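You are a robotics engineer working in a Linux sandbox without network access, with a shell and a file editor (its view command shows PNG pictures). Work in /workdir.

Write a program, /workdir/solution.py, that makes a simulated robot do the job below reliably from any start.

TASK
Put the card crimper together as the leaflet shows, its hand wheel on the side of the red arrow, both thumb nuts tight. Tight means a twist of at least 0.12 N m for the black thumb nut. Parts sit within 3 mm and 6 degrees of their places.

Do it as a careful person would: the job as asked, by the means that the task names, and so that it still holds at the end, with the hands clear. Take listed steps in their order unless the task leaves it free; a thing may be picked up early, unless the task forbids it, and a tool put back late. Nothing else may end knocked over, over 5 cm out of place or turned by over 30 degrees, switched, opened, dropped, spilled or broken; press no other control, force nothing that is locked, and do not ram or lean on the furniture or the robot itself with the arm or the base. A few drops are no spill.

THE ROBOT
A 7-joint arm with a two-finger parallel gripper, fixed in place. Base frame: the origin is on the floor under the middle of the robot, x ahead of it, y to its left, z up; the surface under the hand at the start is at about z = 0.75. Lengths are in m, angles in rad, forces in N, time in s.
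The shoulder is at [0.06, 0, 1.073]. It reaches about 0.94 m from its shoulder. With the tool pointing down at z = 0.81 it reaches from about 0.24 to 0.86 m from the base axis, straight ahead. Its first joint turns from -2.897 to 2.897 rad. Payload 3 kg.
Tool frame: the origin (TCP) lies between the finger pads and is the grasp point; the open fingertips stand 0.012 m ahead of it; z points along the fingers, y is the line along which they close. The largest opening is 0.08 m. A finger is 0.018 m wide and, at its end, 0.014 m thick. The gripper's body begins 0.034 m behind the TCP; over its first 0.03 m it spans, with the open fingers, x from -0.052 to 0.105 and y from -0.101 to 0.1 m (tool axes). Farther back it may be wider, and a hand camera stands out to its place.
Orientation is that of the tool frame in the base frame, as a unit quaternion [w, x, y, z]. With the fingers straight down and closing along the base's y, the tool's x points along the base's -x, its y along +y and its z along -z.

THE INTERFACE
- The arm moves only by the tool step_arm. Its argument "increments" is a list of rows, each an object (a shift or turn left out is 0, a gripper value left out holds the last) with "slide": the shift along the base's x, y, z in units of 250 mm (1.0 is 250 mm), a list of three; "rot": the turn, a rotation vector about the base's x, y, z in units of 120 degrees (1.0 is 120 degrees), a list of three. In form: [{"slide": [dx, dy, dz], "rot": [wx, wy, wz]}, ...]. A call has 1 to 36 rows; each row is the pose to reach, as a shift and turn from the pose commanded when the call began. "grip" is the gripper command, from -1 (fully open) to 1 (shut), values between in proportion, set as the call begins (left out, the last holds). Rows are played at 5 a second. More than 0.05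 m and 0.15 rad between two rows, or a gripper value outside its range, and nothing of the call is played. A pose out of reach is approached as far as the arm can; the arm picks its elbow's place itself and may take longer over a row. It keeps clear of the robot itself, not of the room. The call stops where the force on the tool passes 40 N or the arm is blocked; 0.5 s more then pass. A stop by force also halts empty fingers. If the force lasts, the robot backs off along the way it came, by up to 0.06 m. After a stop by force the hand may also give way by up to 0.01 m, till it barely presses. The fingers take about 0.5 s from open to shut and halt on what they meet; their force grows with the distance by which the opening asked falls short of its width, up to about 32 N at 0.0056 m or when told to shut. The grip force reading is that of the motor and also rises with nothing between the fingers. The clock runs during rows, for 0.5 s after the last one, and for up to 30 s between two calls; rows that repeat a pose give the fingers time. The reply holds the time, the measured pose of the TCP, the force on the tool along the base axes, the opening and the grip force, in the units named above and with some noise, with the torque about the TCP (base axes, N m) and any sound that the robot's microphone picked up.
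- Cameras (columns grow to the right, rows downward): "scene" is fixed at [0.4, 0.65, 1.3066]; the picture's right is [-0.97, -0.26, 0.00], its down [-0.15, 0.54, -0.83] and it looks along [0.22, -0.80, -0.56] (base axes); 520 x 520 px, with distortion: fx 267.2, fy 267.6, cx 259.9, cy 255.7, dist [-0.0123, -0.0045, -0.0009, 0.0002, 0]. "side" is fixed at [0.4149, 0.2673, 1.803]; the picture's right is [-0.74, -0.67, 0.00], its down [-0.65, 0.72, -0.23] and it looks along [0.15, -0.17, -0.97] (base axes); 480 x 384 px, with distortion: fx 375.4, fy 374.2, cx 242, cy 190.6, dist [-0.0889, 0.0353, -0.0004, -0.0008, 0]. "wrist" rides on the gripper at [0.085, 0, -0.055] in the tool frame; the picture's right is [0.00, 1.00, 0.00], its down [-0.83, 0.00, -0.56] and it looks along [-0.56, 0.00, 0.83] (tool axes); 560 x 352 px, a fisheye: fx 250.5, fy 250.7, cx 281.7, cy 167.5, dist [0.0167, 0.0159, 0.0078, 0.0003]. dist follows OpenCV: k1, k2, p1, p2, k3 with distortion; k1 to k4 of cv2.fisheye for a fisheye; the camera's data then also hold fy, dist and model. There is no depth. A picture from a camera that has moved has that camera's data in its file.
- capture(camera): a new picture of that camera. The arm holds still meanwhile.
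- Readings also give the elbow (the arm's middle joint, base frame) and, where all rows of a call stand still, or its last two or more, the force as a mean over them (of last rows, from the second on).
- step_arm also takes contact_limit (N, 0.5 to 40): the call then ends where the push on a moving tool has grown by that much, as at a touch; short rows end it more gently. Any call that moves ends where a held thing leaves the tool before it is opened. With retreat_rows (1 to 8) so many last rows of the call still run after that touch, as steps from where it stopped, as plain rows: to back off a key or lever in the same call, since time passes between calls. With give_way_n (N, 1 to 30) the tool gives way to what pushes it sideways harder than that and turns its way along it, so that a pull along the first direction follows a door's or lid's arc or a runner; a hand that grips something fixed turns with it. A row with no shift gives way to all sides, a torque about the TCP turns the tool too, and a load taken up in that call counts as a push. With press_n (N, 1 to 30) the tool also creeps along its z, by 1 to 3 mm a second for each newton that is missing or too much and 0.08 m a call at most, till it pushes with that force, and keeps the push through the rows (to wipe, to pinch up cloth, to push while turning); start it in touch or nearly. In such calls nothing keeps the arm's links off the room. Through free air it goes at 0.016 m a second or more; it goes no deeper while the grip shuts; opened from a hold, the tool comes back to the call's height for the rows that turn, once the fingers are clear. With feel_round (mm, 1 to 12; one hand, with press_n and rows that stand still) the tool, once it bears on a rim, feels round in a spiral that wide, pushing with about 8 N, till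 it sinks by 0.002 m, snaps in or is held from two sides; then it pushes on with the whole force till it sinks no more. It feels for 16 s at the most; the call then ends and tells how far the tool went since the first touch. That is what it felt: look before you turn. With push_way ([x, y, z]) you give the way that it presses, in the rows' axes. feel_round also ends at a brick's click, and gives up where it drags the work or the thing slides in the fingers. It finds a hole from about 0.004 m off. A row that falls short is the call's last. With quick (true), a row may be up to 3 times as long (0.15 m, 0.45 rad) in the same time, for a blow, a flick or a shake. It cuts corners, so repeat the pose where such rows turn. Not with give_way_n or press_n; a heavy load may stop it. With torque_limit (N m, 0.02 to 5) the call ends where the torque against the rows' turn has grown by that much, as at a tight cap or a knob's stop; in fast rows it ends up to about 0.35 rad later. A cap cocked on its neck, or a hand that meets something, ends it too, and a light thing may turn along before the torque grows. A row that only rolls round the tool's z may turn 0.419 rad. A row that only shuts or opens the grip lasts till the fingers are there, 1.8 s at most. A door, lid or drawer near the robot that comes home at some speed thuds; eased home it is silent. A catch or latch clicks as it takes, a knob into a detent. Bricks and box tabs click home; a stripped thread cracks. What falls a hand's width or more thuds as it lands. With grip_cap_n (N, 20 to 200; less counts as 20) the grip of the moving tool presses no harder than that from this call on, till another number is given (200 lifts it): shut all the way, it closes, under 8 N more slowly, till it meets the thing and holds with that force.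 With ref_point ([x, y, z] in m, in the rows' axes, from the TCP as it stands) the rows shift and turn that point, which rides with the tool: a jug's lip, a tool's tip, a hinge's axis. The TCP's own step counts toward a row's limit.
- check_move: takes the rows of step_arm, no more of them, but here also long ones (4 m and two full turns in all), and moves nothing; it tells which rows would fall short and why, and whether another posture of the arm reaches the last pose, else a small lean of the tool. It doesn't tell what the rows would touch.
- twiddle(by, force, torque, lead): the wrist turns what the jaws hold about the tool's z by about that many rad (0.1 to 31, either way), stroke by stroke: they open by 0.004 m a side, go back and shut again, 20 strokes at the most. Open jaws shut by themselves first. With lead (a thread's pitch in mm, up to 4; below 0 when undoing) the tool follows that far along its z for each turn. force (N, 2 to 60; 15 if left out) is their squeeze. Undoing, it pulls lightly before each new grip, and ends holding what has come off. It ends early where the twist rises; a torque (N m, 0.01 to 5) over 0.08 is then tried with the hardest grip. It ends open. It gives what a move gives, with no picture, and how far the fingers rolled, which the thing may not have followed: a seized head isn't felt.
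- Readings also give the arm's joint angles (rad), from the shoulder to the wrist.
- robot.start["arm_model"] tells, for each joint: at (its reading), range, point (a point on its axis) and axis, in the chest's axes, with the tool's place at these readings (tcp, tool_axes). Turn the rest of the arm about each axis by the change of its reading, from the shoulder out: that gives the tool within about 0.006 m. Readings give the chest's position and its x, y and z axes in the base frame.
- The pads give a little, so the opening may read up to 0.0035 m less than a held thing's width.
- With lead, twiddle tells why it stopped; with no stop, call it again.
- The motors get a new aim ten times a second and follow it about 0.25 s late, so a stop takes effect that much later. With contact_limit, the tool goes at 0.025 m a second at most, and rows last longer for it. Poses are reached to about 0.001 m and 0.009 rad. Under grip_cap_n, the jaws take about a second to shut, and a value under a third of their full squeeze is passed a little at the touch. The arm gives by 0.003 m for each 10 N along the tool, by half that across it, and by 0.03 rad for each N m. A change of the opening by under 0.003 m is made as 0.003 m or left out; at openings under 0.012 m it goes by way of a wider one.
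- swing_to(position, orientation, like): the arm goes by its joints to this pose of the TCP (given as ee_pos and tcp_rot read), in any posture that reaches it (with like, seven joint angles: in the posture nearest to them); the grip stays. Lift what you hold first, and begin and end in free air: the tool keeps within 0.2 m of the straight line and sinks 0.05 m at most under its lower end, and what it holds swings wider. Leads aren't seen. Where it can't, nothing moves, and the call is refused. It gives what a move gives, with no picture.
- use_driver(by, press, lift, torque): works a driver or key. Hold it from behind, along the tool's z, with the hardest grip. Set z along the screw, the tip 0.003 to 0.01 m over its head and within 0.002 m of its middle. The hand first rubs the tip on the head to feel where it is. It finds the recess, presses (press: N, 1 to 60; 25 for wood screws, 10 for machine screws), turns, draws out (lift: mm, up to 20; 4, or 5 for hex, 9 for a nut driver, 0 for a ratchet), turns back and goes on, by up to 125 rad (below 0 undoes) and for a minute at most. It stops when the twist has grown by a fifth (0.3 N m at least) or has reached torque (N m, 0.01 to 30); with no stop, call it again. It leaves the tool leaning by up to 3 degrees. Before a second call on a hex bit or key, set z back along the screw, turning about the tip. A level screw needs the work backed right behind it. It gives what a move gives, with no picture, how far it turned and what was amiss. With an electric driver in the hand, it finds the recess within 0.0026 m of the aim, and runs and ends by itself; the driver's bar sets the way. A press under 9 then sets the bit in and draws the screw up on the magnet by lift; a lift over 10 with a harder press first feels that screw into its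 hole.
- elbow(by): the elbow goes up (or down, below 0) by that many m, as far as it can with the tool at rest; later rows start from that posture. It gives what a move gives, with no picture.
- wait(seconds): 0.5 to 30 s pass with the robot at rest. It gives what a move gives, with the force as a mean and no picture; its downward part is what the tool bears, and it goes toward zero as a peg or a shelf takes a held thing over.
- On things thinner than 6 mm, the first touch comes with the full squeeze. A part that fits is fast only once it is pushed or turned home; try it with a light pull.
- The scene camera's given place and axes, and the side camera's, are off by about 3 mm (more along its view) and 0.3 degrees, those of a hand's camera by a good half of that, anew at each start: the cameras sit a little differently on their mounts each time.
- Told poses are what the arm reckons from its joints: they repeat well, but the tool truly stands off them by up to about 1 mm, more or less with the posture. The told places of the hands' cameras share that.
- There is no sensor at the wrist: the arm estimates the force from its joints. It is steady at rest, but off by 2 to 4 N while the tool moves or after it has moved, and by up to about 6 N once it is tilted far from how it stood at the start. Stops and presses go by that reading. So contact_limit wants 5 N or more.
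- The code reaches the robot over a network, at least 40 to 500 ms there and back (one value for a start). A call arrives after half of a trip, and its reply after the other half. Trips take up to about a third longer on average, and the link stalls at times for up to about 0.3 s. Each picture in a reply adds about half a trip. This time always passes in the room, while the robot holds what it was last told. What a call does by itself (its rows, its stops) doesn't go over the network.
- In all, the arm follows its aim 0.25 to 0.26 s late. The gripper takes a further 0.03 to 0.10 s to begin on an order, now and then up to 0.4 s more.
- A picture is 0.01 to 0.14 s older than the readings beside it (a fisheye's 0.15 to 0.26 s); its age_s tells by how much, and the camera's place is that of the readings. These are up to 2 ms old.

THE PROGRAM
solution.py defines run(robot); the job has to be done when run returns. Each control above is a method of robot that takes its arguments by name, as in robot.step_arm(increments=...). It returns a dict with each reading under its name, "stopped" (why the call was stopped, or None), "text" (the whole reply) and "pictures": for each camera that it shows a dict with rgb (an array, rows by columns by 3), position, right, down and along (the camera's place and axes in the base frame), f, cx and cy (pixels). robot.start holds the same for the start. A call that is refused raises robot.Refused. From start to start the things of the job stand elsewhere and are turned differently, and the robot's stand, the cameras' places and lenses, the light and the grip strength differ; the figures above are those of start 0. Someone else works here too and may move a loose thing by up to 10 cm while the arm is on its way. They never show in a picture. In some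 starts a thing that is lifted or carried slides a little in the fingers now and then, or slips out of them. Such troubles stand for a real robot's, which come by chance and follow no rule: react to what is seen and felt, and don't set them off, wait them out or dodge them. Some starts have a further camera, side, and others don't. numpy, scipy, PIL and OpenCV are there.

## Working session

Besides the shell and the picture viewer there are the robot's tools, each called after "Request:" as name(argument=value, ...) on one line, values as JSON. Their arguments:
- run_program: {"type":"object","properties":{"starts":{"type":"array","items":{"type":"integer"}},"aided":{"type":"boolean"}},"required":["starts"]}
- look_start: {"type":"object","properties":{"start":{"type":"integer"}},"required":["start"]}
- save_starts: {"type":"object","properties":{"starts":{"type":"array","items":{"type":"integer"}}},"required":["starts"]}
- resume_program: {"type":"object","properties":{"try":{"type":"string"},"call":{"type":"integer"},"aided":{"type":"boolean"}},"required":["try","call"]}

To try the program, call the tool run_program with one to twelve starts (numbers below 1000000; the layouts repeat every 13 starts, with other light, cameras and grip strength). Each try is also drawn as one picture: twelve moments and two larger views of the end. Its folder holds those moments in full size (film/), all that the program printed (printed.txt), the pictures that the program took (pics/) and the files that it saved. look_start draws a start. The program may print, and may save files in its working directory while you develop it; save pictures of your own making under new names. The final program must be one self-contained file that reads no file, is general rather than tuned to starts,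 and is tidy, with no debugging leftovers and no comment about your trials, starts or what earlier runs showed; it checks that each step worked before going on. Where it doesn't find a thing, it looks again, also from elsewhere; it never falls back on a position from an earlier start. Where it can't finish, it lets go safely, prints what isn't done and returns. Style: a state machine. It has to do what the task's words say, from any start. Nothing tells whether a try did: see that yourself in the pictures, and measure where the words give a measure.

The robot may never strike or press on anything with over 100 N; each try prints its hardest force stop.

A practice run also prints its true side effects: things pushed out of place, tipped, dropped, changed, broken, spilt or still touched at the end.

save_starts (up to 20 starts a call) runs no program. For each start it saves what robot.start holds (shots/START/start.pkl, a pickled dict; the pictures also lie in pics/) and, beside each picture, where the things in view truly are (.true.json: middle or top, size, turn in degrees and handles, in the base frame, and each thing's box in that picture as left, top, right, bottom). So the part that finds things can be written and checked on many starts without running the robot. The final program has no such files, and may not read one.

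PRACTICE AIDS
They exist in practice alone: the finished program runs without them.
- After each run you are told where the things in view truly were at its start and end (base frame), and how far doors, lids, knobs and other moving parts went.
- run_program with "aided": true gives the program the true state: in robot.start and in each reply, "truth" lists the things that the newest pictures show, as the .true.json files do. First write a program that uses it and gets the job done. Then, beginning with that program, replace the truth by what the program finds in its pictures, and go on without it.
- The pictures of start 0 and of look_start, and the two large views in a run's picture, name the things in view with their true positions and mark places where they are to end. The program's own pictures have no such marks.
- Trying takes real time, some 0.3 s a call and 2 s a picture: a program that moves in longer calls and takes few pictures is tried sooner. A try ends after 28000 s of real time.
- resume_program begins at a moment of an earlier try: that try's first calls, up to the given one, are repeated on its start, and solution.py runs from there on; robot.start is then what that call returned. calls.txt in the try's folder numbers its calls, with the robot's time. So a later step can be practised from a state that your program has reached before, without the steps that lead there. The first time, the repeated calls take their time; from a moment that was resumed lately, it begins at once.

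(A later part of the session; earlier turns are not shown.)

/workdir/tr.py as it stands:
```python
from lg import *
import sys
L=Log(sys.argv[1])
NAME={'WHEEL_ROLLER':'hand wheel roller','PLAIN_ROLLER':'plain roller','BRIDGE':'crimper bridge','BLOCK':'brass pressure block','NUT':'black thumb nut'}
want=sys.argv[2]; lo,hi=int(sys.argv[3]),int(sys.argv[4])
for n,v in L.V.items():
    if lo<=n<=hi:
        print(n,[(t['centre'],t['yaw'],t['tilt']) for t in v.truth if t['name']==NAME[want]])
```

Request:
run_program(starts=[112,113,114,115,116,117,118,120,121,122,123,128], aided=true)

```text
start 112: the program ran to its end; ended at 930 s after 314 calls; force stops 0; side effects: none; picture: runs/020_start112/film.png
truly, at the start (base frame, m): crimper frame middle [0.669, 0.202, 0.82], turned -114.0 degrees; hand wheel roller middle [0.725, 0.451, 0.785], turned -94.0 degrees; plain roller middle [0.594, 0.511, 0.775], turned -180.0 degrees; brass pressure block middle [0.739, -0.188, 0.765], turned -59.0 degrees; brass pressure block middle [0.652, -0.11, 0.773], turned 37.0 degrees; crimper bridge middle [0.708, -0.07, 0.771], turned -90.0 degrees; black thumb nut middle [0.608, 0.055, 0.763], turned 174.0 degrees; black thumb nut middle [0.575, -0.052, 0.76], turned 3.0 degrees
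truly, at the end (base frame, m): crimper frame middle [0.669, 0.202, 0.82], turned -114.0 degrees; hand wheel roller middle [0.665, 0.193, 0.794], turned -114.0 degrees; plain roller middle [0.669, 0.203, 0.83], turned 66.0 degrees; brass pressure block middle [0.641, 0.138, 0.851], turned 66.0 degrees; brass pressure block middle [0.698, 0.266, 0.851], turned -114.0 degrees; crimper bridge middle [0.67, 0.202, 0.871], turned -114.0 degrees; black thumb nut middle [0.68, 0.274, 0.885], turned -16.0 degrees; black thumb nut middle [0.658, 0.13, 0.885], turned 45.0 degrees; bridge board middle [0.669, -0.069, 0.758], turned -90.0 degrees; crimper leaflet middle [0.917, 0.267, 0.883], turned -87.0 degrees; roller cradle middle [0.683, 0.455, 0.769], turned -94.0 degrees
(314) The crimper is together and both thumb nuts are tight.

start 113: the program ran to its end; ended at 940 s after 285 calls; force stops 0; side effects: none; picture: runs/020_start113/film.png
truly, at the start (base frame, m): crimper frame middle [0.61, 0.05, 0.82], turned -98.0 degrees; hand wheel roller middle [0.721, 0.346, 0.785], turned -81.0 degrees; plain roller middle [0.637, 0.344, 0.785], turned -81.0 degrees; brass pressure block middle [0.546, -0.221, 0.759], turned -94.0 degrees; brass pressure block middle [0.645, -0.256, 0.773], turned 155.0 degrees; crimper bridge middle [0.708, -0.22, 0.771], turned -90.0 degrees; black thumb nut middle [0.639, -0.132, 0.766], turned -96.0 degrees; black thumb nut middle [0.579, -0.308, 0.76], turned 134.0 degrees; bridge board middle [0.668, -0.22, 0.758], turned -90.0 degrees; crimper leaflet middle [0.877, -0.007, 0.883], turned -92.0 degrees
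truly, at the end (base frame, m): crimper frame middle [0.609, 0.049, 0.82], turned -98.0 degrees; hand wheel roller middle [0.608, 0.039, 0.794], turned -98.0 degrees; plain roller middle [0.609, 0.049, 0.83], turned -98.0 degrees; brass pressure block middle [0.619, 0.119, 0.851], turned 82.0 degrees; brass pressure block middle [0.6, -0.02, 0.851], turned 82.0 degrees; crimper bridge middle [0.609, 0.05, 0.871], turned 82.0 degrees; black thumb nut middle [0.619, -0.022, 0.885], turned -24.0 degrees; black thumb nut middle [0.6, 0.121, 0.885], turned -173.0 degrees; crimper leaflet middle [0.877, -0.007, 0.883], turned -92.0 degrees; bridge board middle [0.668, -0.22, 0.758], turned -90.0 degrees
(285) The crimper is together and both thumb nuts are tight.

start 114: the program ran to its end; ended at 1024 s after 363 calls; force stops 0; side effects: none; picture: runs/020_start114/film.png
truly, at the start (base frame, m): crimper frame middle [0.545, 0.117, 0.82], turned 91.0 degrees; hand wheel roller middle [0.714, 0.413, 0.785], turned -94.0 degrees; plain roller middle [0.631, 0.43, 0.785], turned -94.0 degrees; brass pressure block middle [0.587, -0.136, 0.773], turned 141.0 degrees; brass pressure block middle [0.762, -0.113, 0.765], turned 78.0 degrees; crimper bridge middle [0.702, -0.138, 0.771], turned -89.0 degrees; black thumb nut middle [0.638, -0.021, 0.761], turned 19.0 degrees; black thumb nut middle [0.62, -0.188, 0.766], turned -129.0 degrees; roller cradle middle [0.672, 0.417, 0.769], turned -94.0 degrees
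truly, at the end (base frame, m): crimper frame middle [0.544, 0.117, 0.82], turned 91.0 degrees; hand wheel roller middle [0.544, 0.128, 0.794], turned 91.0 degrees; plain roller middle [0.545, 0.117, 0.83], turned -89.0 degrees; brass pressure block middle [0.543, 0.187, 0.851], turned 91.0 degrees; brass pressure block middle [0.546, 0.047, 0.851], turned 91.0 degrees; crimper bridge middle [0.545, 0.117, 0.871], turned 91.0 degrees; black thumb nut middle [0.524, 0.187, 0.885], turned 44.0 degrees; black thumb nut middle [0.565, 0.047, 0.885], turned -19.0 degrees; roller cradle middle [0.672, 0.417, 0.769], turned -94.0 degrees
(64) insert: the hand wheel roller has slipped out
(177) align: stopped in row 10: the held thing left the tool; the commanded pose is now the measured one
(251) align: stopped in row 7: the held thing left the tool; the commanded pose is now the measured one
(363) The crimper is together and both thumb nuts are tight.

start 115: the program ran to its end; ended at 947 s after 298 calls; force stops 0; side effects: none; picture: runs/020_start115/film.png
truly, at the start (base frame, m): crimper frame middle [0.61, 0.1, 0.82], turned 102.0 degrees; hand wheel roller middle [0.708, 0.39, 0.785], turned -89.0 degrees; plain roller middle [0.624, 0.399, 0.785], turned -89.0 degrees; brass pressure block middle [0.546, -0.155, 0.759], turned 69.0 degrees; brass pressure block middle [0.681, -0.323, 0.759], turned 10.0 degrees; crimper bridge middle [0.707, -0.174, 0.771], turned -92.0 degrees; black thumb nut middle [0.629, -0.145, 0.766], turned -165.0 degrees; black thumb nut middle [0.589, -0.254, 0.766], turned -122.0 degrees
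truly, at the end (base frame, m): crimper frame middle [0.609, 0.1, 0.82], turned 101.0 degrees; hand wheel roller middle [0.607, 0.11, 0.794], turned 101.0 degrees; plain roller middle [0.609, 0.099, 0.83], turned -78.0 degrees; brass pressure block middle [0.595, 0.169, 0.851], turned 101.0 degrees; brass pressure block middle [0.622, 0.031, 0.851], turned -79.0 degrees; crimper bridge middle [0.608, 0.099, 0.871], turned 101.0 degrees; black thumb nut middle [0.576, 0.165, 0.885], turned -24.0 degrees; black thumb nut middle [0.641, 0.035, 0.885], turned 46.0 degrees; roller cradle middle [0.666, 0.39, 0.769], turned -89.0 degrees; crimper leaflet middle [0.882, -0.015, 0.883], turned -94.0 degrees
(298) The crimper is together and both thumb nuts are tight.

start 116: the program ran to its end; ended at 837 s after 261 calls; force stops 0; side effects: none; picture: runs/020_start116/film.png
truly, at the start (base frame, m): crimper frame middle [0.381, 0.458, 0.82], turned 82.0 degrees; hand wheel roller middle [0.33, 0.769, 0.785], turned -35.0 degrees; plain roller middle [0.134, 0.608, 0.768], turned 141.0 degrees; brass pressure block middle [0.71, 0.3, 0.773], turned -159.0 degrees; brass pressure block middle [0.594, 0.454, 0.773], turned 105.0 degrees; crimper bridge middle [0.704, 0.402, 0.771], turned -55.0 degrees; black thumb nut middle [0.614, 0.393, 0.766], turned 162.0 degrees; black thumb nut middle [0.666, 0.282, 0.766], turned 71.0 degrees; bridge board middle [0.671, 0.379, 0.758], turned -55.0 degrees
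truly, at the end (base frame, m): crimper frame middle [0.38, 0.458, 0.82], turned 82.0 degrees; hand wheel roller middle [0.381, 0.468, 0.794], turned 82.0 degrees; plain roller middle [0.38, 0.457, 0.83], turned 82.0 degrees; brass pressure block middle [0.37, 0.389, 0.851], turned -98.0 degrees; brass pressure block middle [0.389, 0.528, 0.851], turned -97.0 degrees; crimper bridge middle [0.38, 0.457, 0.871], turned -98.0 degrees; black thumb nut middle [0.37, 0.53, 0.885], turned -149.0 degrees; black thumb nut middle [0.389, 0.386, 0.885], turned 150.0 degrees; roller cradle middle [0.306, 0.736, 0.769], turned -35.0 degrees; crimper leaflet middle [0.568, 0.792, 0.883], turned -42.0 degrees; bridge board middle [0.671, 0.379, 0.758], turned -55.0 degrees
(261) The crimper is together and both thumb nuts are tight.

start 117: the program ran to its end; ended at 797 s after 259 calls; force stops 0; side effects: none; picture: runs/020_start117/film.png
truly, at the start (base frame, m): crimper frame middle [0.638, 0.068, 0.82], turned -9.0 degrees; hand wheel roller middle [0.758, 0.336, 0.785], turned -99.0 degrees; plain roller middle [0.619, 0.357, 0.774], turned -10.0 degrees; brass pressure block middle [0.685, -0.277, 0.773], turned 71.0 degrees; brass pressure block middle [0.723, -0.125, 0.773], turned -106.0 degrees; crimper bridge middle [0.778, -0.213, 0.771], turned -92.0 degrees; black thumb nut middle [0.626, -0.221, 0.758], turned 98.0 degrees; black thumb nut middle [0.659, -0.055, 0.758], turned -74.0 degrees; roller cradle middle [0.717, 0.344, 0.769], turned -99.0 degrees
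truly, at the end (base frame, m): crimper frame middle [0.638, 0.068, 0.82], turned -9.0 degrees; hand wheel roller middle [0.648, 0.066, 0.794], turned -9.0 degrees; plain roller middle [0.639, 0.068, 0.83], turned -9.0 degrees; brass pressure block middle [0.569, 0.079, 0.851], turned 171.0 degrees; brass pressure block middle [0.707, 0.057, 0.851], turned -9.0 degrees; crimper bridge middle [0.638, 0.068, 0.871], turned -9.0 degrees; black thumb nut middle [0.566, 0.061, 0.885], turned 178.0 degrees; black thumb nut middle [0.71, 0.076, 0.885], turned -82.0 degrees; crimper leaflet middle [0.929, 0.185, 0.883], turned -91.0 degrees; roller cradle middle [0.717, 0.344, 0.769], turned -100.0 degrees; bridge board middle [0.738, -0.211, 0.758], turned -92.0 degrees
(259) The crimper is together and both thumb nuts are tight.

start 118: the program ran to its end; ended at 1430 s after 541 calls; force stops 0; side effects: none; picture: runs/020_start118/film.png
truly, at the start (base frame, m): crimper frame middle [0.474, -0.396, 0.82], turned -66.0 degrees; hand wheel roller middle [0.811, -0.214, 0.776], turned -8.0 degrees; plain roller middle [0.7, -0.113, 0.776], turned -128.0 degrees; brass pressure block middle [0.339, -0.549, 0.773], turned -140.0 degrees; brass pressure block middle [0.319, -0.591, 0.773], turned 140.0 degrees; crimper bridge middle [0.383, -0.626, 0.771], turned -132.0 degrees; black thumb nut middle [0.377, -0.506, 0.766], turned -132.0 degrees; black thumb nut middle [0.239, -0.594, 0.762], turned -175.0 degrees; bridge board middle [0.353, -0.599, 0.758], turned -132.0 degrees; crimper leaflet middle [0.638, -0.66, 0.883], turned -138.0 degrees
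truly, at the end (base frame, m): crimper frame middle [0.474, -0.396, 0.82], turned -66.0 degrees; hand wheel roller middle [0.479, -0.406, 0.794], turned -67.0 degrees; plain roller middle [0.475, -0.396, 0.83], turned -67.0 degrees; brass pressure block middle [0.502, -0.46, 0.851], turned -66.0 degrees; brass pressure block middle [0.446, -0.332, 0.851], turned -66.0 degrees; crimper bridge middle [0.475, -0.396, 0.871], turned 114.0 degrees; black thumb nut middle [0.519, -0.452, 0.885], turned -171.0 degrees; black thumb nut middle [0.429, -0.339, 0.885], turned -88.0 degrees; crimper leaflet middle [0.638, -0.66, 0.883], turned -138.0 degrees; bridge board middle [0.353, -0.6, 0.758], turned -132.0 degrees; roller cradle middle [0.721, -0.189, 0.769], turned -142.0 degrees
(145) pick: the brass block has slipped out
(183) pick: the brass block has moved
(244) pick: the brass block has slipped out
(300) pick: the brass block has slipped out
(473) align: stopped in row 13: the held thing left the tool; the commanded pose is now the measured one
(541) The crimper is together and both thumb nuts are tight.

start 120: the program ran to its end; ended at 2273 s after 1076 calls; force stops 0; side effects: none; picture: runs/020_start120/film.png
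truly, at the start (base frame, m): crimper frame middle [0.671, 0.196, 0.82], turned 91.0 degrees; hand wheel roller middle [0.72, 0.463, 0.785], turned -80.0 degrees; plain roller middle [0.597, 0.477, 0.776], turned 155.0 degrees; brass pressure block middle [0.568, -0.031, 0.759], turned -94.0 degrees; brass pressure block middle [0.668, -0.172, 0.773], turned 148.0 degrees; crimper bridge middle [0.727, -0.078, 0.771], turned -92.0 degrees; black thumb nut middle [0.684, 0.052, 0.758], turned 178.0 degrees; black thumb nut middle [0.648, 0.056, 0.763], turned -8.0 degrees
truly, at the end (base frame, m): crimper frame middle [0.671, 0.196, 0.82], turned 91.0 degrees; hand wheel roller middle [0.671, 0.206, 0.794], turned 91.0 degrees; plain roller middle [0.67, 0.198, 0.83], turned 91.0 degrees; brass pressure block middle [0.672, 0.127, 0.851], turned 91.0 degrees; brass pressure block middle [0.67, 0.267, 0.851], turned 91.0 degrees; crimper bridge middle [0.672, 0.197, 0.871], turned -89.0 degrees; black thumb nut middle [0.651, 0.266, 0.885], turned -51.0 degrees; black thumb nut middle [0.71, 0.117, 0.779], turned -91.0 degrees; bridge board middle [0.687, -0.076, 0.758], turned -92.0 degrees; crimper leaflet middle [0.933, 0.173, 0.883], turned -91.0 degrees; roller cradle middle [0.679, 0.457, 0.769], turned -80.0 degrees
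(110) pick: the brass block has moved
(259) choose: the hand has no room to take the thumb nut
(370) set_down: stopped in row 19: the held thing left the tool; the commanded pose is now the measured one
(427) align: stopped in row 23: the held thing left the tool; the commanded pose is now the measured one
(462) choose: the hand has no room to take the thumb nut
(496) choose: the hand has no room to take the thumb nut
(543) choose: the hand has no room to take the thumb nut
(577) choose: the hand has no room to take the thumb nut
(611) choose: the hand has no room to take the thumb nut
(658) choose: the hand has no room to take the thumb nut
(692) choose: the hand has no room to take the thumb nut
(727) choose: the hand has no room to take the thumb nut
(774) choose: the hand has no room to take the thumb nut
(808) choose: the hand has no room to take the thumb nut
(842) choose: the hand has no room to take the thumb nut
(890) choose: the hand has no room to take the thumb nut
(924) choose: the hand has no room to take the thumb nut
(958) choose: the hand has no room to take the thumb nut
(1005) choose: the hand has no room to take the thumb nut
(1040) choose: the hand has no room to take the thumb nut
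(1074) choose: the hand has no room to take the thumb nut
(1076) Not done: fitting a thumb nut, the last check of the thumb nuts

start 121: the program ran to its end; ended at 864 s after 268 calls; force stops 0; side effects: none; picture: runs/020_start121/film.png
truly, at the start (base frame, m): crimper frame middle [0.565, 0.007, 0.82], turned 169.0 degrees; hand wheel roller middle [0.8, 0.203, 0.771], turned -84.0 degrees; plain roller middle [0.564, 0.244, 0.773], turned 32.0 degrees; brass pressure block middle [0.703, -0.391, 0.765], turned -52.0 degrees; brass pressure block middle [0.61, -0.204, 0.773], turned 114.0 degrees; crimper bridge middle [0.71, -0.249, 0.771], turned -94.0 degrees; black thumb nut middle [0.596, -0.254, 0.766], turned -67.0 degrees; black thumb nut middle [0.616, -0.301, 0.766], turned 80.0 degrees; roller cradle middle [0.667, 0.216, 0.769], turned -90.0 degrees
truly, at the end (base frame, m): crimper frame middle [0.562, 0.006, 0.82], turned 169.0 degrees; hand wheel roller middle [0.552, 0.008, 0.794], turned 169.0 degrees; plain roller middle [0.562, 0.007, 0.83], turned 169.0 degrees; brass pressure block middle [0.631, -0.008, 0.851], turned -11.0 degrees; brass pressure block middle [0.493, 0.02, 0.851], turned 169.0 degrees; crimper bridge middle [0.562, 0.005, 0.871], turned -11.0 degrees; black thumb nut middle [0.49, 0.001, 0.885], turned 98.0 degrees; black thumb nut middle [0.635, 0.011, 0.885], turned -50.0 degrees; roller cradle middle [0.667, 0.216, 0.769], turned -90.0 degrees; bridge board middle [0.67, -0.247, 0.758], turned -94.0 degrees
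(268) The crimper is together and both thumb nuts are tight.

start 122: the program ran to its end; ended at 992 s after 312 calls; force stops 0; side effects: none; picture: runs/020_start122/film.png
truly, at the start (base frame, m): crimper frame middle [0.476, 0.608, 0.82], turned 62.0 degrees; hand wheel roller middle [0.318, 0.842, 0.785], turned -67.0 degrees; plain roller middle [0.223, 0.786, 0.776], turned -100.0 degrees; brass pressure block middle [0.579, 0.337, 0.762], turned 40.0 degrees; brass pressure block middle [0.596, 0.424, 0.773], turned -137.0 degrees; crimper bridge middle [0.656, 0.486, 0.771], turned -45.0 degrees; black thumb nut middle [0.56, 0.498, 0.766], turned -164.0 degrees; black thumb nut middle [0.661, 0.385, 0.766], turned 79.0 degrees
truly, at the end (base frame, m): crimper frame middle [0.455, 0.579, 0.82], turned 62.0 degrees; hand wheel roller middle [0.46, 0.589, 0.794], turned 62.0 degrees; plain roller middle [0.455, 0.579, 0.83], turned -118.0 degrees; brass pressure block middle [0.423, 0.517, 0.851], turned -117.0 degrees; brass pressure block middle [0.488, 0.641, 0.851], turned -117.0 degrees; crimper bridge middle [0.456, 0.579, 0.871], turned -118.0 degrees; black thumb nut middle [0.471, 0.65, 0.885], turned -126.0 degrees; black thumb nut middle [0.439, 0.508, 0.885], turned 24.0 degrees; crimper leaflet middle [0.642, 0.803, 0.883], turned -44.0 degrees; bridge board middle [0.628, 0.458, 0.758], turned -45.0 degrees; roller cradle middle [0.278, 0.826, 0.769], turned -67.0 degrees
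(312) The crimper is together and both thumb nuts are tight.

start 123: the program ran to its end; ended at 833 s after 260 calls; force stops 0; side effects: none; picture: runs/020_start123/film.png
truly, at the start (base frame, m): crimper frame middle [0.57, 0.006, 0.82], turned -15.0 degrees; hand wheel roller middle [0.725, 0.233, 0.785], turned -96.0 degrees; plain roller middle [0.642, 0.253, 0.785], turned -96.0 degrees; brass pressure block middle [0.701, -0.151, 0.765], turned 1.0 degrees; brass pressure block middle [0.645, -0.308, 0.773], turned 18.0 degrees; crimper bridge middle [0.712, -0.312, 0.771], turned -111.0 degrees; black thumb nut middle [0.662, -0.203, 0.766], turned -111.0 degrees; black thumb nut middle [0.574, -0.312, 0.76], turned 139.0 degrees; roller cradle middle [0.683, 0.238, 0.769], turned -96.0 degrees
truly, at the end (base frame, m): crimper frame middle [0.57, 0.006, 0.82], turned -15.0 degrees; hand wheel roller middle [0.581, 0.003, 0.794], turned -16.0 degrees; plain roller middle [0.57, 0.006, 0.83], turned -15.0 degrees; brass pressure block middle [0.503, 0.024, 0.851], turned 165.0 degrees; brass pressure block middle [0.637, -0.013, 0.851], turned -15.0 degrees; crimper bridge middle [0.57, 0.005, 0.871], turned -15.0 degrees; black thumb nut middle [0.643, 0.005, 0.885], turned 13.0 degrees; black thumb nut middle [0.497, 0.006, 0.885], turned 171.0 degrees; crimper leaflet middle [0.915, -0.039, 0.883], turned -92.0 degrees; roller cradle middle [0.683, 0.238, 0.769], turned -96.0 degrees; bridge board middle [0.675, -0.298, 0.758], turned -111.0 degrees
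(260) The crimper is together and both thumb nuts are tight.

start 128: the program ran to its end; ended at 1008 s after 322 calls; force stops 0; side effects: none; picture: runs/020_start128/film.png
truly, at the start (base frame, m): crimper frame middle [0.61, 0.1, 0.82], turned 102.0 degrees; hand wheel roller middle [0.708, 0.39, 0.785], turned -89.0 degrees; plain roller middle [0.624, 0.399, 0.785], turned -89.0 degrees; brass pressure block middle [0.546, -0.155, 0.759], turned 69.0 degrees; brass pressure block middle [0.681, -0.323, 0.759], turned 10.0 degrees; crimper bridge middle [0.707, -0.174, 0.771], turned -92.0 degrees; black thumb nut middle [0.629, -0.145, 0.766], turned -165.0 degrees; black thumb nut middle [0.589, -0.254, 0.766], turned -122.0 degrees; bridge board middle [0.667, -0.172, 0.758], turned -92.0 degrees
truly, at the end (base frame, m): crimper frame middle [0.609, 0.1, 0.82], turned 102.0 degrees; hand wheel roller middle [0.608, 0.11, 0.794], turned 102.0 degrees; plain roller middle [0.609, 0.1, 0.83], turned -78.0 degrees; brass pressure block middle [0.595, 0.169, 0.851], turned 102.0 degrees; brass pressure block middle [0.623, 0.032, 0.851], turned -78.0 degrees; crimper bridge middle [0.61, 0.101, 0.871], turned -78.0 degrees; black thumb nut middle [0.577, 0.165, 0.885], turned 25.0 degrees; black thumb nut middle [0.642, 0.035, 0.885], turned -40.0 degrees; roller cradle middle [0.666, 0.39, 0.769], turned -89.0 degrees; crimper leaflet middle [0.882, -0.015, 0.883], turned -94.0 degrees
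(322) The crimper is together and both thumb nuts are tight.
```

```bash
cd /workdir; grep -n -A130 -m1 "examine thumb nut" runs/020_start120/trace.txt | grep -v "board\|fittings\|found" | cut -c1-170; python3 tr.py 020_start120 NUT 420 462
```

```text
152:   examine thumb nut 0.87 [683.64  51.8  757.61] [-0. -0.  1.]
153-CHOOSE [call 254, t 532, cpu 85] 
154-EXAMINE [call 254, t 532, cpu 85] 
155-   examine thumb nut 0.74 [647.92  56.14 763.02] [0.16 0.99 0.01]
156-CHOOSE [call 259, t 545, cpu 88] 
157-choose: the hand has no room to take the thumb nut
158-RECOVER [call 259, t 545, cpu 88] 
159-OVERVIEW [call 261, t 553, cpu 88] 
160-   frame 0.76 True [-0.08  0.5  -0.92 -0.4   2.64 -2.03]
161-CALIBRATE [call 278, t 573, cpu 89] 
163-    thumb nut 0.84 [683.56  51.76 758.53]
164-    thumb nut 0.84 [648.02  56.35 762.98]
169-HAUL [call 287, t 591, cpu 97] 
170-CHOOSE [call 287, t 591, cpu 97] 
171-EXAMINE [call 287, t 591, cpu 97] 
172-   examine thumb nut 0.84 [683.54  51.61 757.83] [-0. -0.  1.]
173-   plan 3.45 True [ 0.18 -0.18 13.49] [-0.06  0.06 -1.  ] 0.043 [ 0.71 -0.08  0.77]
174-PICK [call 293, t 612, cpu 101] [ 0.41  0.48 -0.37  2.06  0.4   0.6  -1.02]
175-   last look 0.59 [-0.24  0.09  0.13  0.03  2.71 -0.01]
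176-   gap 0.0269 [0.  0.4 1.3]
177-SET_DOWN [call 300, t 628, cpu 101] 
178-   hold 0 [0.83 0.79 0.79] [-0.11 -0.14 -0.09  0.29 -1.11 -0.04]
179-CHOOSE [call 306, t 639, cpu 101] 
180-EXAMINE [call 306, t 639, cpu 101] 
181-   examine thumb nut 0.84 [706.98 -76.31 766.1 ] [-0.  0.  1.]
182-   plan 0.0 False [0. 0. 7.] [ 0.  0. -1.] 0.043 [0.65 0.27 0.88]
183-PICK [call 312, t 652, cpu 103] [ 0.32  0.7  -0.48  1.74  0.34  0.86 -0.88]
184-   last look 0.82 [-0.35 -0.05  0.04 -1.64 -0.43 -0.01]
185-   gap 0.0254 [-0.2  1.4  0.8]
186-ALIGN [call 319, t 666, cpu 104] [ 0.45  0.82 -0.63  1.77  0.66  0.77  0.17]
187-   hold 2 [0.3  0.78 0.78] [-0.23 -0.09  4.28  0.21  6.73 -0.01]
188-   hold 2 [0.34 0.71 0.72] [-0.15  0.04  2.84 -2.3   1.   -0.06]
189-   frame 0.57 True [ 0.15 -0.07  0.85 -0.35 -1.1  -2.46]
190-   hold 0 [0.76 0.72 0.73] [ 0.08 -0.   -0.02 -0.64 -0.58  0.  ]
191-   frame 0.58 True [-0.18 -0.26 -0.02 -1.85  2.08  1.62]
192-INSERT [call 326, t 678, cpu 105] [ 0.74  0.49 -0.35  1.83  0.22  0.85 -0.78]
193-   lowered True 5.5 [-0.9  1.   1.7]
194-SCREW [call 328, t 682, cpu 105] 
195-   twiddled None 18.675 0.9034
196-   twiddled None 15.533 0.9006
197-   twiddled the twist at the wrist rose to the torque asked for 3.211 0.9002
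198-VERIFY [call 332, t 843, cpu 105] 
199-   frame 0.68 True [-0.61  0.37 -0.79 -0.21  2.04  7.11]
200-   over [0.78, 0.73]
201-   verify 0.78 [-0.04 -0.18  0.26] 1.5
202-CHOOSE [call 337, t 852, cpu 106] 
203-EXAMINE [call 337, t 852, cpu 106] 
204-   examine thumb nut 0.79 [647.56  56.22 762.55] [0.15 0.99 0.  ]
205-   plan 6.73 True [0.   5.82 1.47] [ 0.   -0.94  0.34] 0.043 [0.55 0.   0.76]
206-PICK [call 342, t 864, cpu 109] [ 0.03  0.42  0.06  2.05 -0.12  0.74 -0.61]
207-   last look 0.82 [ 0.18  0.28  0.04  3.15 -0.47  2.63]
208-   gap 0.0254 [-0.4  0.5  1.8]
209-SET_DOWN [call 349, t 879, cpu 110] 
210-   hold 0 [0.75 0.73 0.72] [-0.79  0.03 -0.53  0.01  1.6  -0.04]
211-CHOOSE [call 355, t 892, cpu 110] 
212-EXAMINE [call 355, t 892, cpu 110] 
213-   examine thumb nut 0.8 [547.72   4.41 762.55] [-0.99  0.14  0.01]
214-   plan 3.4 True [ 0.   10.89  3.37] [ 0.   -0.96 -0.27] 0.043 [ 0.53 -0.04  0.76]
215-PICK [call 362, t 907, cpu 116] [ 0.15  0.27 -0.13  2.4  -0.04  0.55 -0.65]
216-   last look 0.86 [ 0.4  -0.54 -0.03 -0.19 -1.24 -4.38]
217-   gap 0.025 [-1.2  1.   2.4]
218-SET_DOWN [call 369, t 925, cpu 117] 
219-   [370 step_arm] stopped in row 19: the held thing left the tool; the commanded pose is now the measured one [] {'wrist_force': [1.8, -0.2, 2.0], 'ft_torque': [0.0, 
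220-set_down: stopped in row 19: the held thing left the tool; the commanded pose is now the measured one
221-RECOVER [call 370, t 929, cpu 117] 
222-SWEEP [call 373, t 937, cpu 117] 
223-   frame 0.7 True [-0.23  1.04  0.15  0.21 -1.13 -2.25]
224-OVERVIEW [call 386, t 958, cpu 117] 
225-CALIBRATE [call 403, t 977, cpu 118] 
227-    thumb nut 0.9 [540.13 -46.24 757.4 ]
232-HAUL [call 412, t 994, cpu 127] 
233-CHOOSE [call 412, t 994, cpu 127] 
234-EXAMINE [call 412, t 994, cpu 127] 
235-   examine thumb nut 0.81 [539.5  -46.45 758.48] [-0.  0.  1.]
236-   plan 0.0 False [0. 0. 7.] [ 0.  0. -1.] 0.043 [0.69 0.13 0.88]
237-PICK [call 419, t 1018, cpu 129] [ 0.1   0.28 -0.17  2.4  -0.02  0.54 -0.66]
238-   last look 0.77 [ 0.11  0.37 -0.04 -0.01 -0.9  -0.  ]
239-   gap 0.0271 [0.4 3.  5.9]
240-ALIGN [call 426, t 1033, cpu 129] [ 0.42  0.42 -0.44  2.43  0.48  0.37  1.08]
241-   [427 step_arm] stopped in row 23: the held thing left the tool; the commanded pose is now the measured one ['heard: thud'] {'wrist_force': [-1.6, 1.3, 1.6], 'ft_to
242-align: stopped in row 23: the held thing left the tool; the commanded pose is now the measured one
243-RECOVER [call 427, t 1038, cpu 129] 
244-OVERVIEW [call 430, t 1043, cpu 130] 
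245-   frame 0.7 True [-0.41  0.34 -1.3  -0.51  5.31  0.68]
246-CALIBRATE [call 447, t 1062, cpu 130] 
248-    thumb nut 0.31 [1020.31  -23.38  761.09]
249-    thumb nut 0.66 [709.08 116.79 778.09]
254-HAUL [call 456, t 1080, cpu 137] 
255-CHOOSE [call 456, t 1080, cpu 137] 
256-EXAMINE [call 456, t 1080, cpu 137] 
257-   examine thumb nut 0.65 [709.32 115.78 778.29] [-1.    0.06  0.01]
258-CHOOSE [call 462, t 1101, cpu 139] 
259-choose: the hand has no room to take the thumb nut
260-RECOVER [call 462, t 1101, cpu 139] 
261-OVERVIEW [call 464, t 1107, cpu 139] 
262-   frame 0.55 True [-0.81  0.34 -1.15  0.98  2.69  0.13]
263-CALIBRATE [call 481, t 1126, cpu 140] 
265-    thumb nut 0.65 [709.5  116.89 777.98]
270-HAUL [call 490, t 1144, cpu 146] 
271-CHOOSE [call 490, t 1144, cpu 146] 
272-EXAMINE [call 490, t 1144, cpu 146] 
273-   examine thumb nut 0.63 [709.37 115.56 779.39] [-1.    0.05 -0.  ]
274-CHOOSE [call 496, t 1165, cpu 149] 
275-choose: the hand has no room to take the thumb nut
276-RECOVER [call 496, t 1165, cpu 149] 
277-SWEEP [call 498, t 1171, cpu 149] 
278-   frame 0.71 True [ 0.05  1.34  0.3   0.05 -2.   -1.25]
279-OVERVIEW [call 511, t 1192, cpu 149] 
280-CALIBRATE [call 528, t 1212, cpu 150] 
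282-    thumb nut 0.23 [1000.63  -53.57  776.7 ]
421 [([0.651, 0.266, 0.885], -51.0, 0), ([0.54, -0.046, 0.758], 51.0, 0)]
433 [([0.651, 0.266, 0.885], -51.0, 0), ([0.71, 0.117, 0.779], -91.0, 90)]
435 [([0.651, 0.266, 0.885], -51.0, 0), ([0.71, 0.117, 0.779], -91.0, 90)]
437 [([0.651, 0.266, 0.885], -51.0, 0), ([0.71, 0.117, 0.779], -91.0, 90)]
439 [([0.651, 0.266, 0.885], -51.0, 0), ([0.71, 0.117, 0.779], -91.0, 90)]
441 [([0.651, 0.266, 0.885], -51.0, 0), ([0.71, 0.117, 0.779], -91.0, 90)]
443 [([0.651, 0.266, 0.885], -51.0, 0), ([0.71, 0.117, 0.779], -91.0, 90)]
445 [([0.651, 0.266, 0.885], -51.0, 0), ([0.71, 0.117, 0.779], -91.0, 90)]
447 [([0.651, 0.266, 0.885], -51.0, 0), ([0.71, 0.117, 0.779], -91.0, 90)]
450 [([0.651, 0.266, 0.885], -51.0, 0), ([0.71, 0.117, 0.779], -91.0, 90)]
452 [([0.651, 0.266, 0.885], -51.0, 0), ([0.71, 0.117, 0.779], -91.0, 90)]
454 [([0.651, 0.266, 0.885], -51.0, 0), ([0.71, 0.117, 0.779], -91.0, 90)]
456 [([0.651, 0.266, 0.885], -51.0, 0), ([0.71, 0.117, 0.779], -91.0, 90)]
460 [([0.651, 0.266, 0.885], -51.0, 0), ([0.71, 0.117, 0.779], -91.0, 90)]
462 [([0.651, 0.266, 0.885], -51.0, 0), ([0.71, 0.117, 0.779], -91.0, 90)]
```

View /workdir/runs/020_start120/film.png

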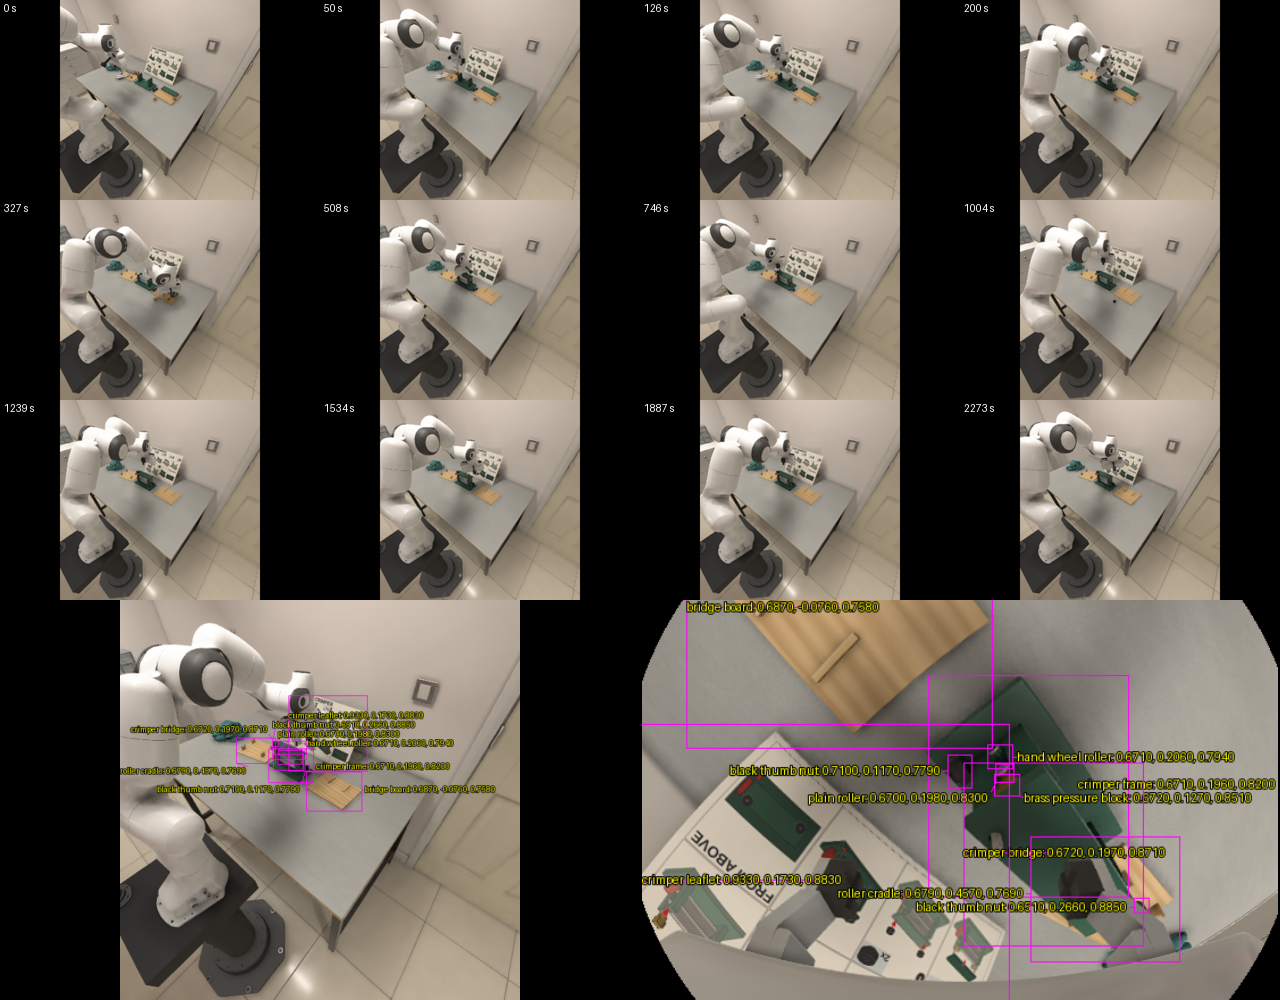

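```bash
cd /workdir && ls && wc -l src/*.py && cat b.sh build.sh
```

```text
b.sh
bench.py
build.sh
data.py
dev.py
dv.py
fit2.py
fit3.py
fit4.py
fitdims.py
geo.py
lg.py
lib0.py
mont.py
mv.py
o1.txt
o2.txt
pics
rp.py
runs
shots
solution.py
src
src_v1
src_v2
src_v3
src_v4
st.py
start0
t1.py
t10.py
t11.py
t12.py
t13.py
t14.py
t15.py
t16.py
t17.py
t18.py
t19.py
t2.py
t20.py
t21.py
t22.py
t23.py
t24.py
t25.py
t26.py
t27.py
t28.py
t29.py
t3.py
t30.py
t31.py
t32.py
t4.py
t5.py
t6.py
t7.py
t8.py
t9.py
tr.py
v
   49 src/dev_collect.py
   16 src/dev_collect2.py
   23 src/dev_log.py
   51 src/dev_run.py
  220 src/m0_geom.py
  114 src/m1_parts.py
  240 src/m2_vision.py
  204 src/m2b_find.py
  128 src/m2c_world.py
  165 src/m3_arm.py
  288 src/m4_plan.py
  428 src/m5_job.py
 1926 total
#!/bin/bash
cd /workdir; ./build.sh m0_geom m1_parts m2_vision m2b_find m2c_world m3_arm m4_plan m5_job dev_run
#!/bin/bash
cd /workdir; for n in "$@"; do cat src/$n.py; done > solution.py; python3 -c "import runpy; runpy.run_path('solution.py')"
```

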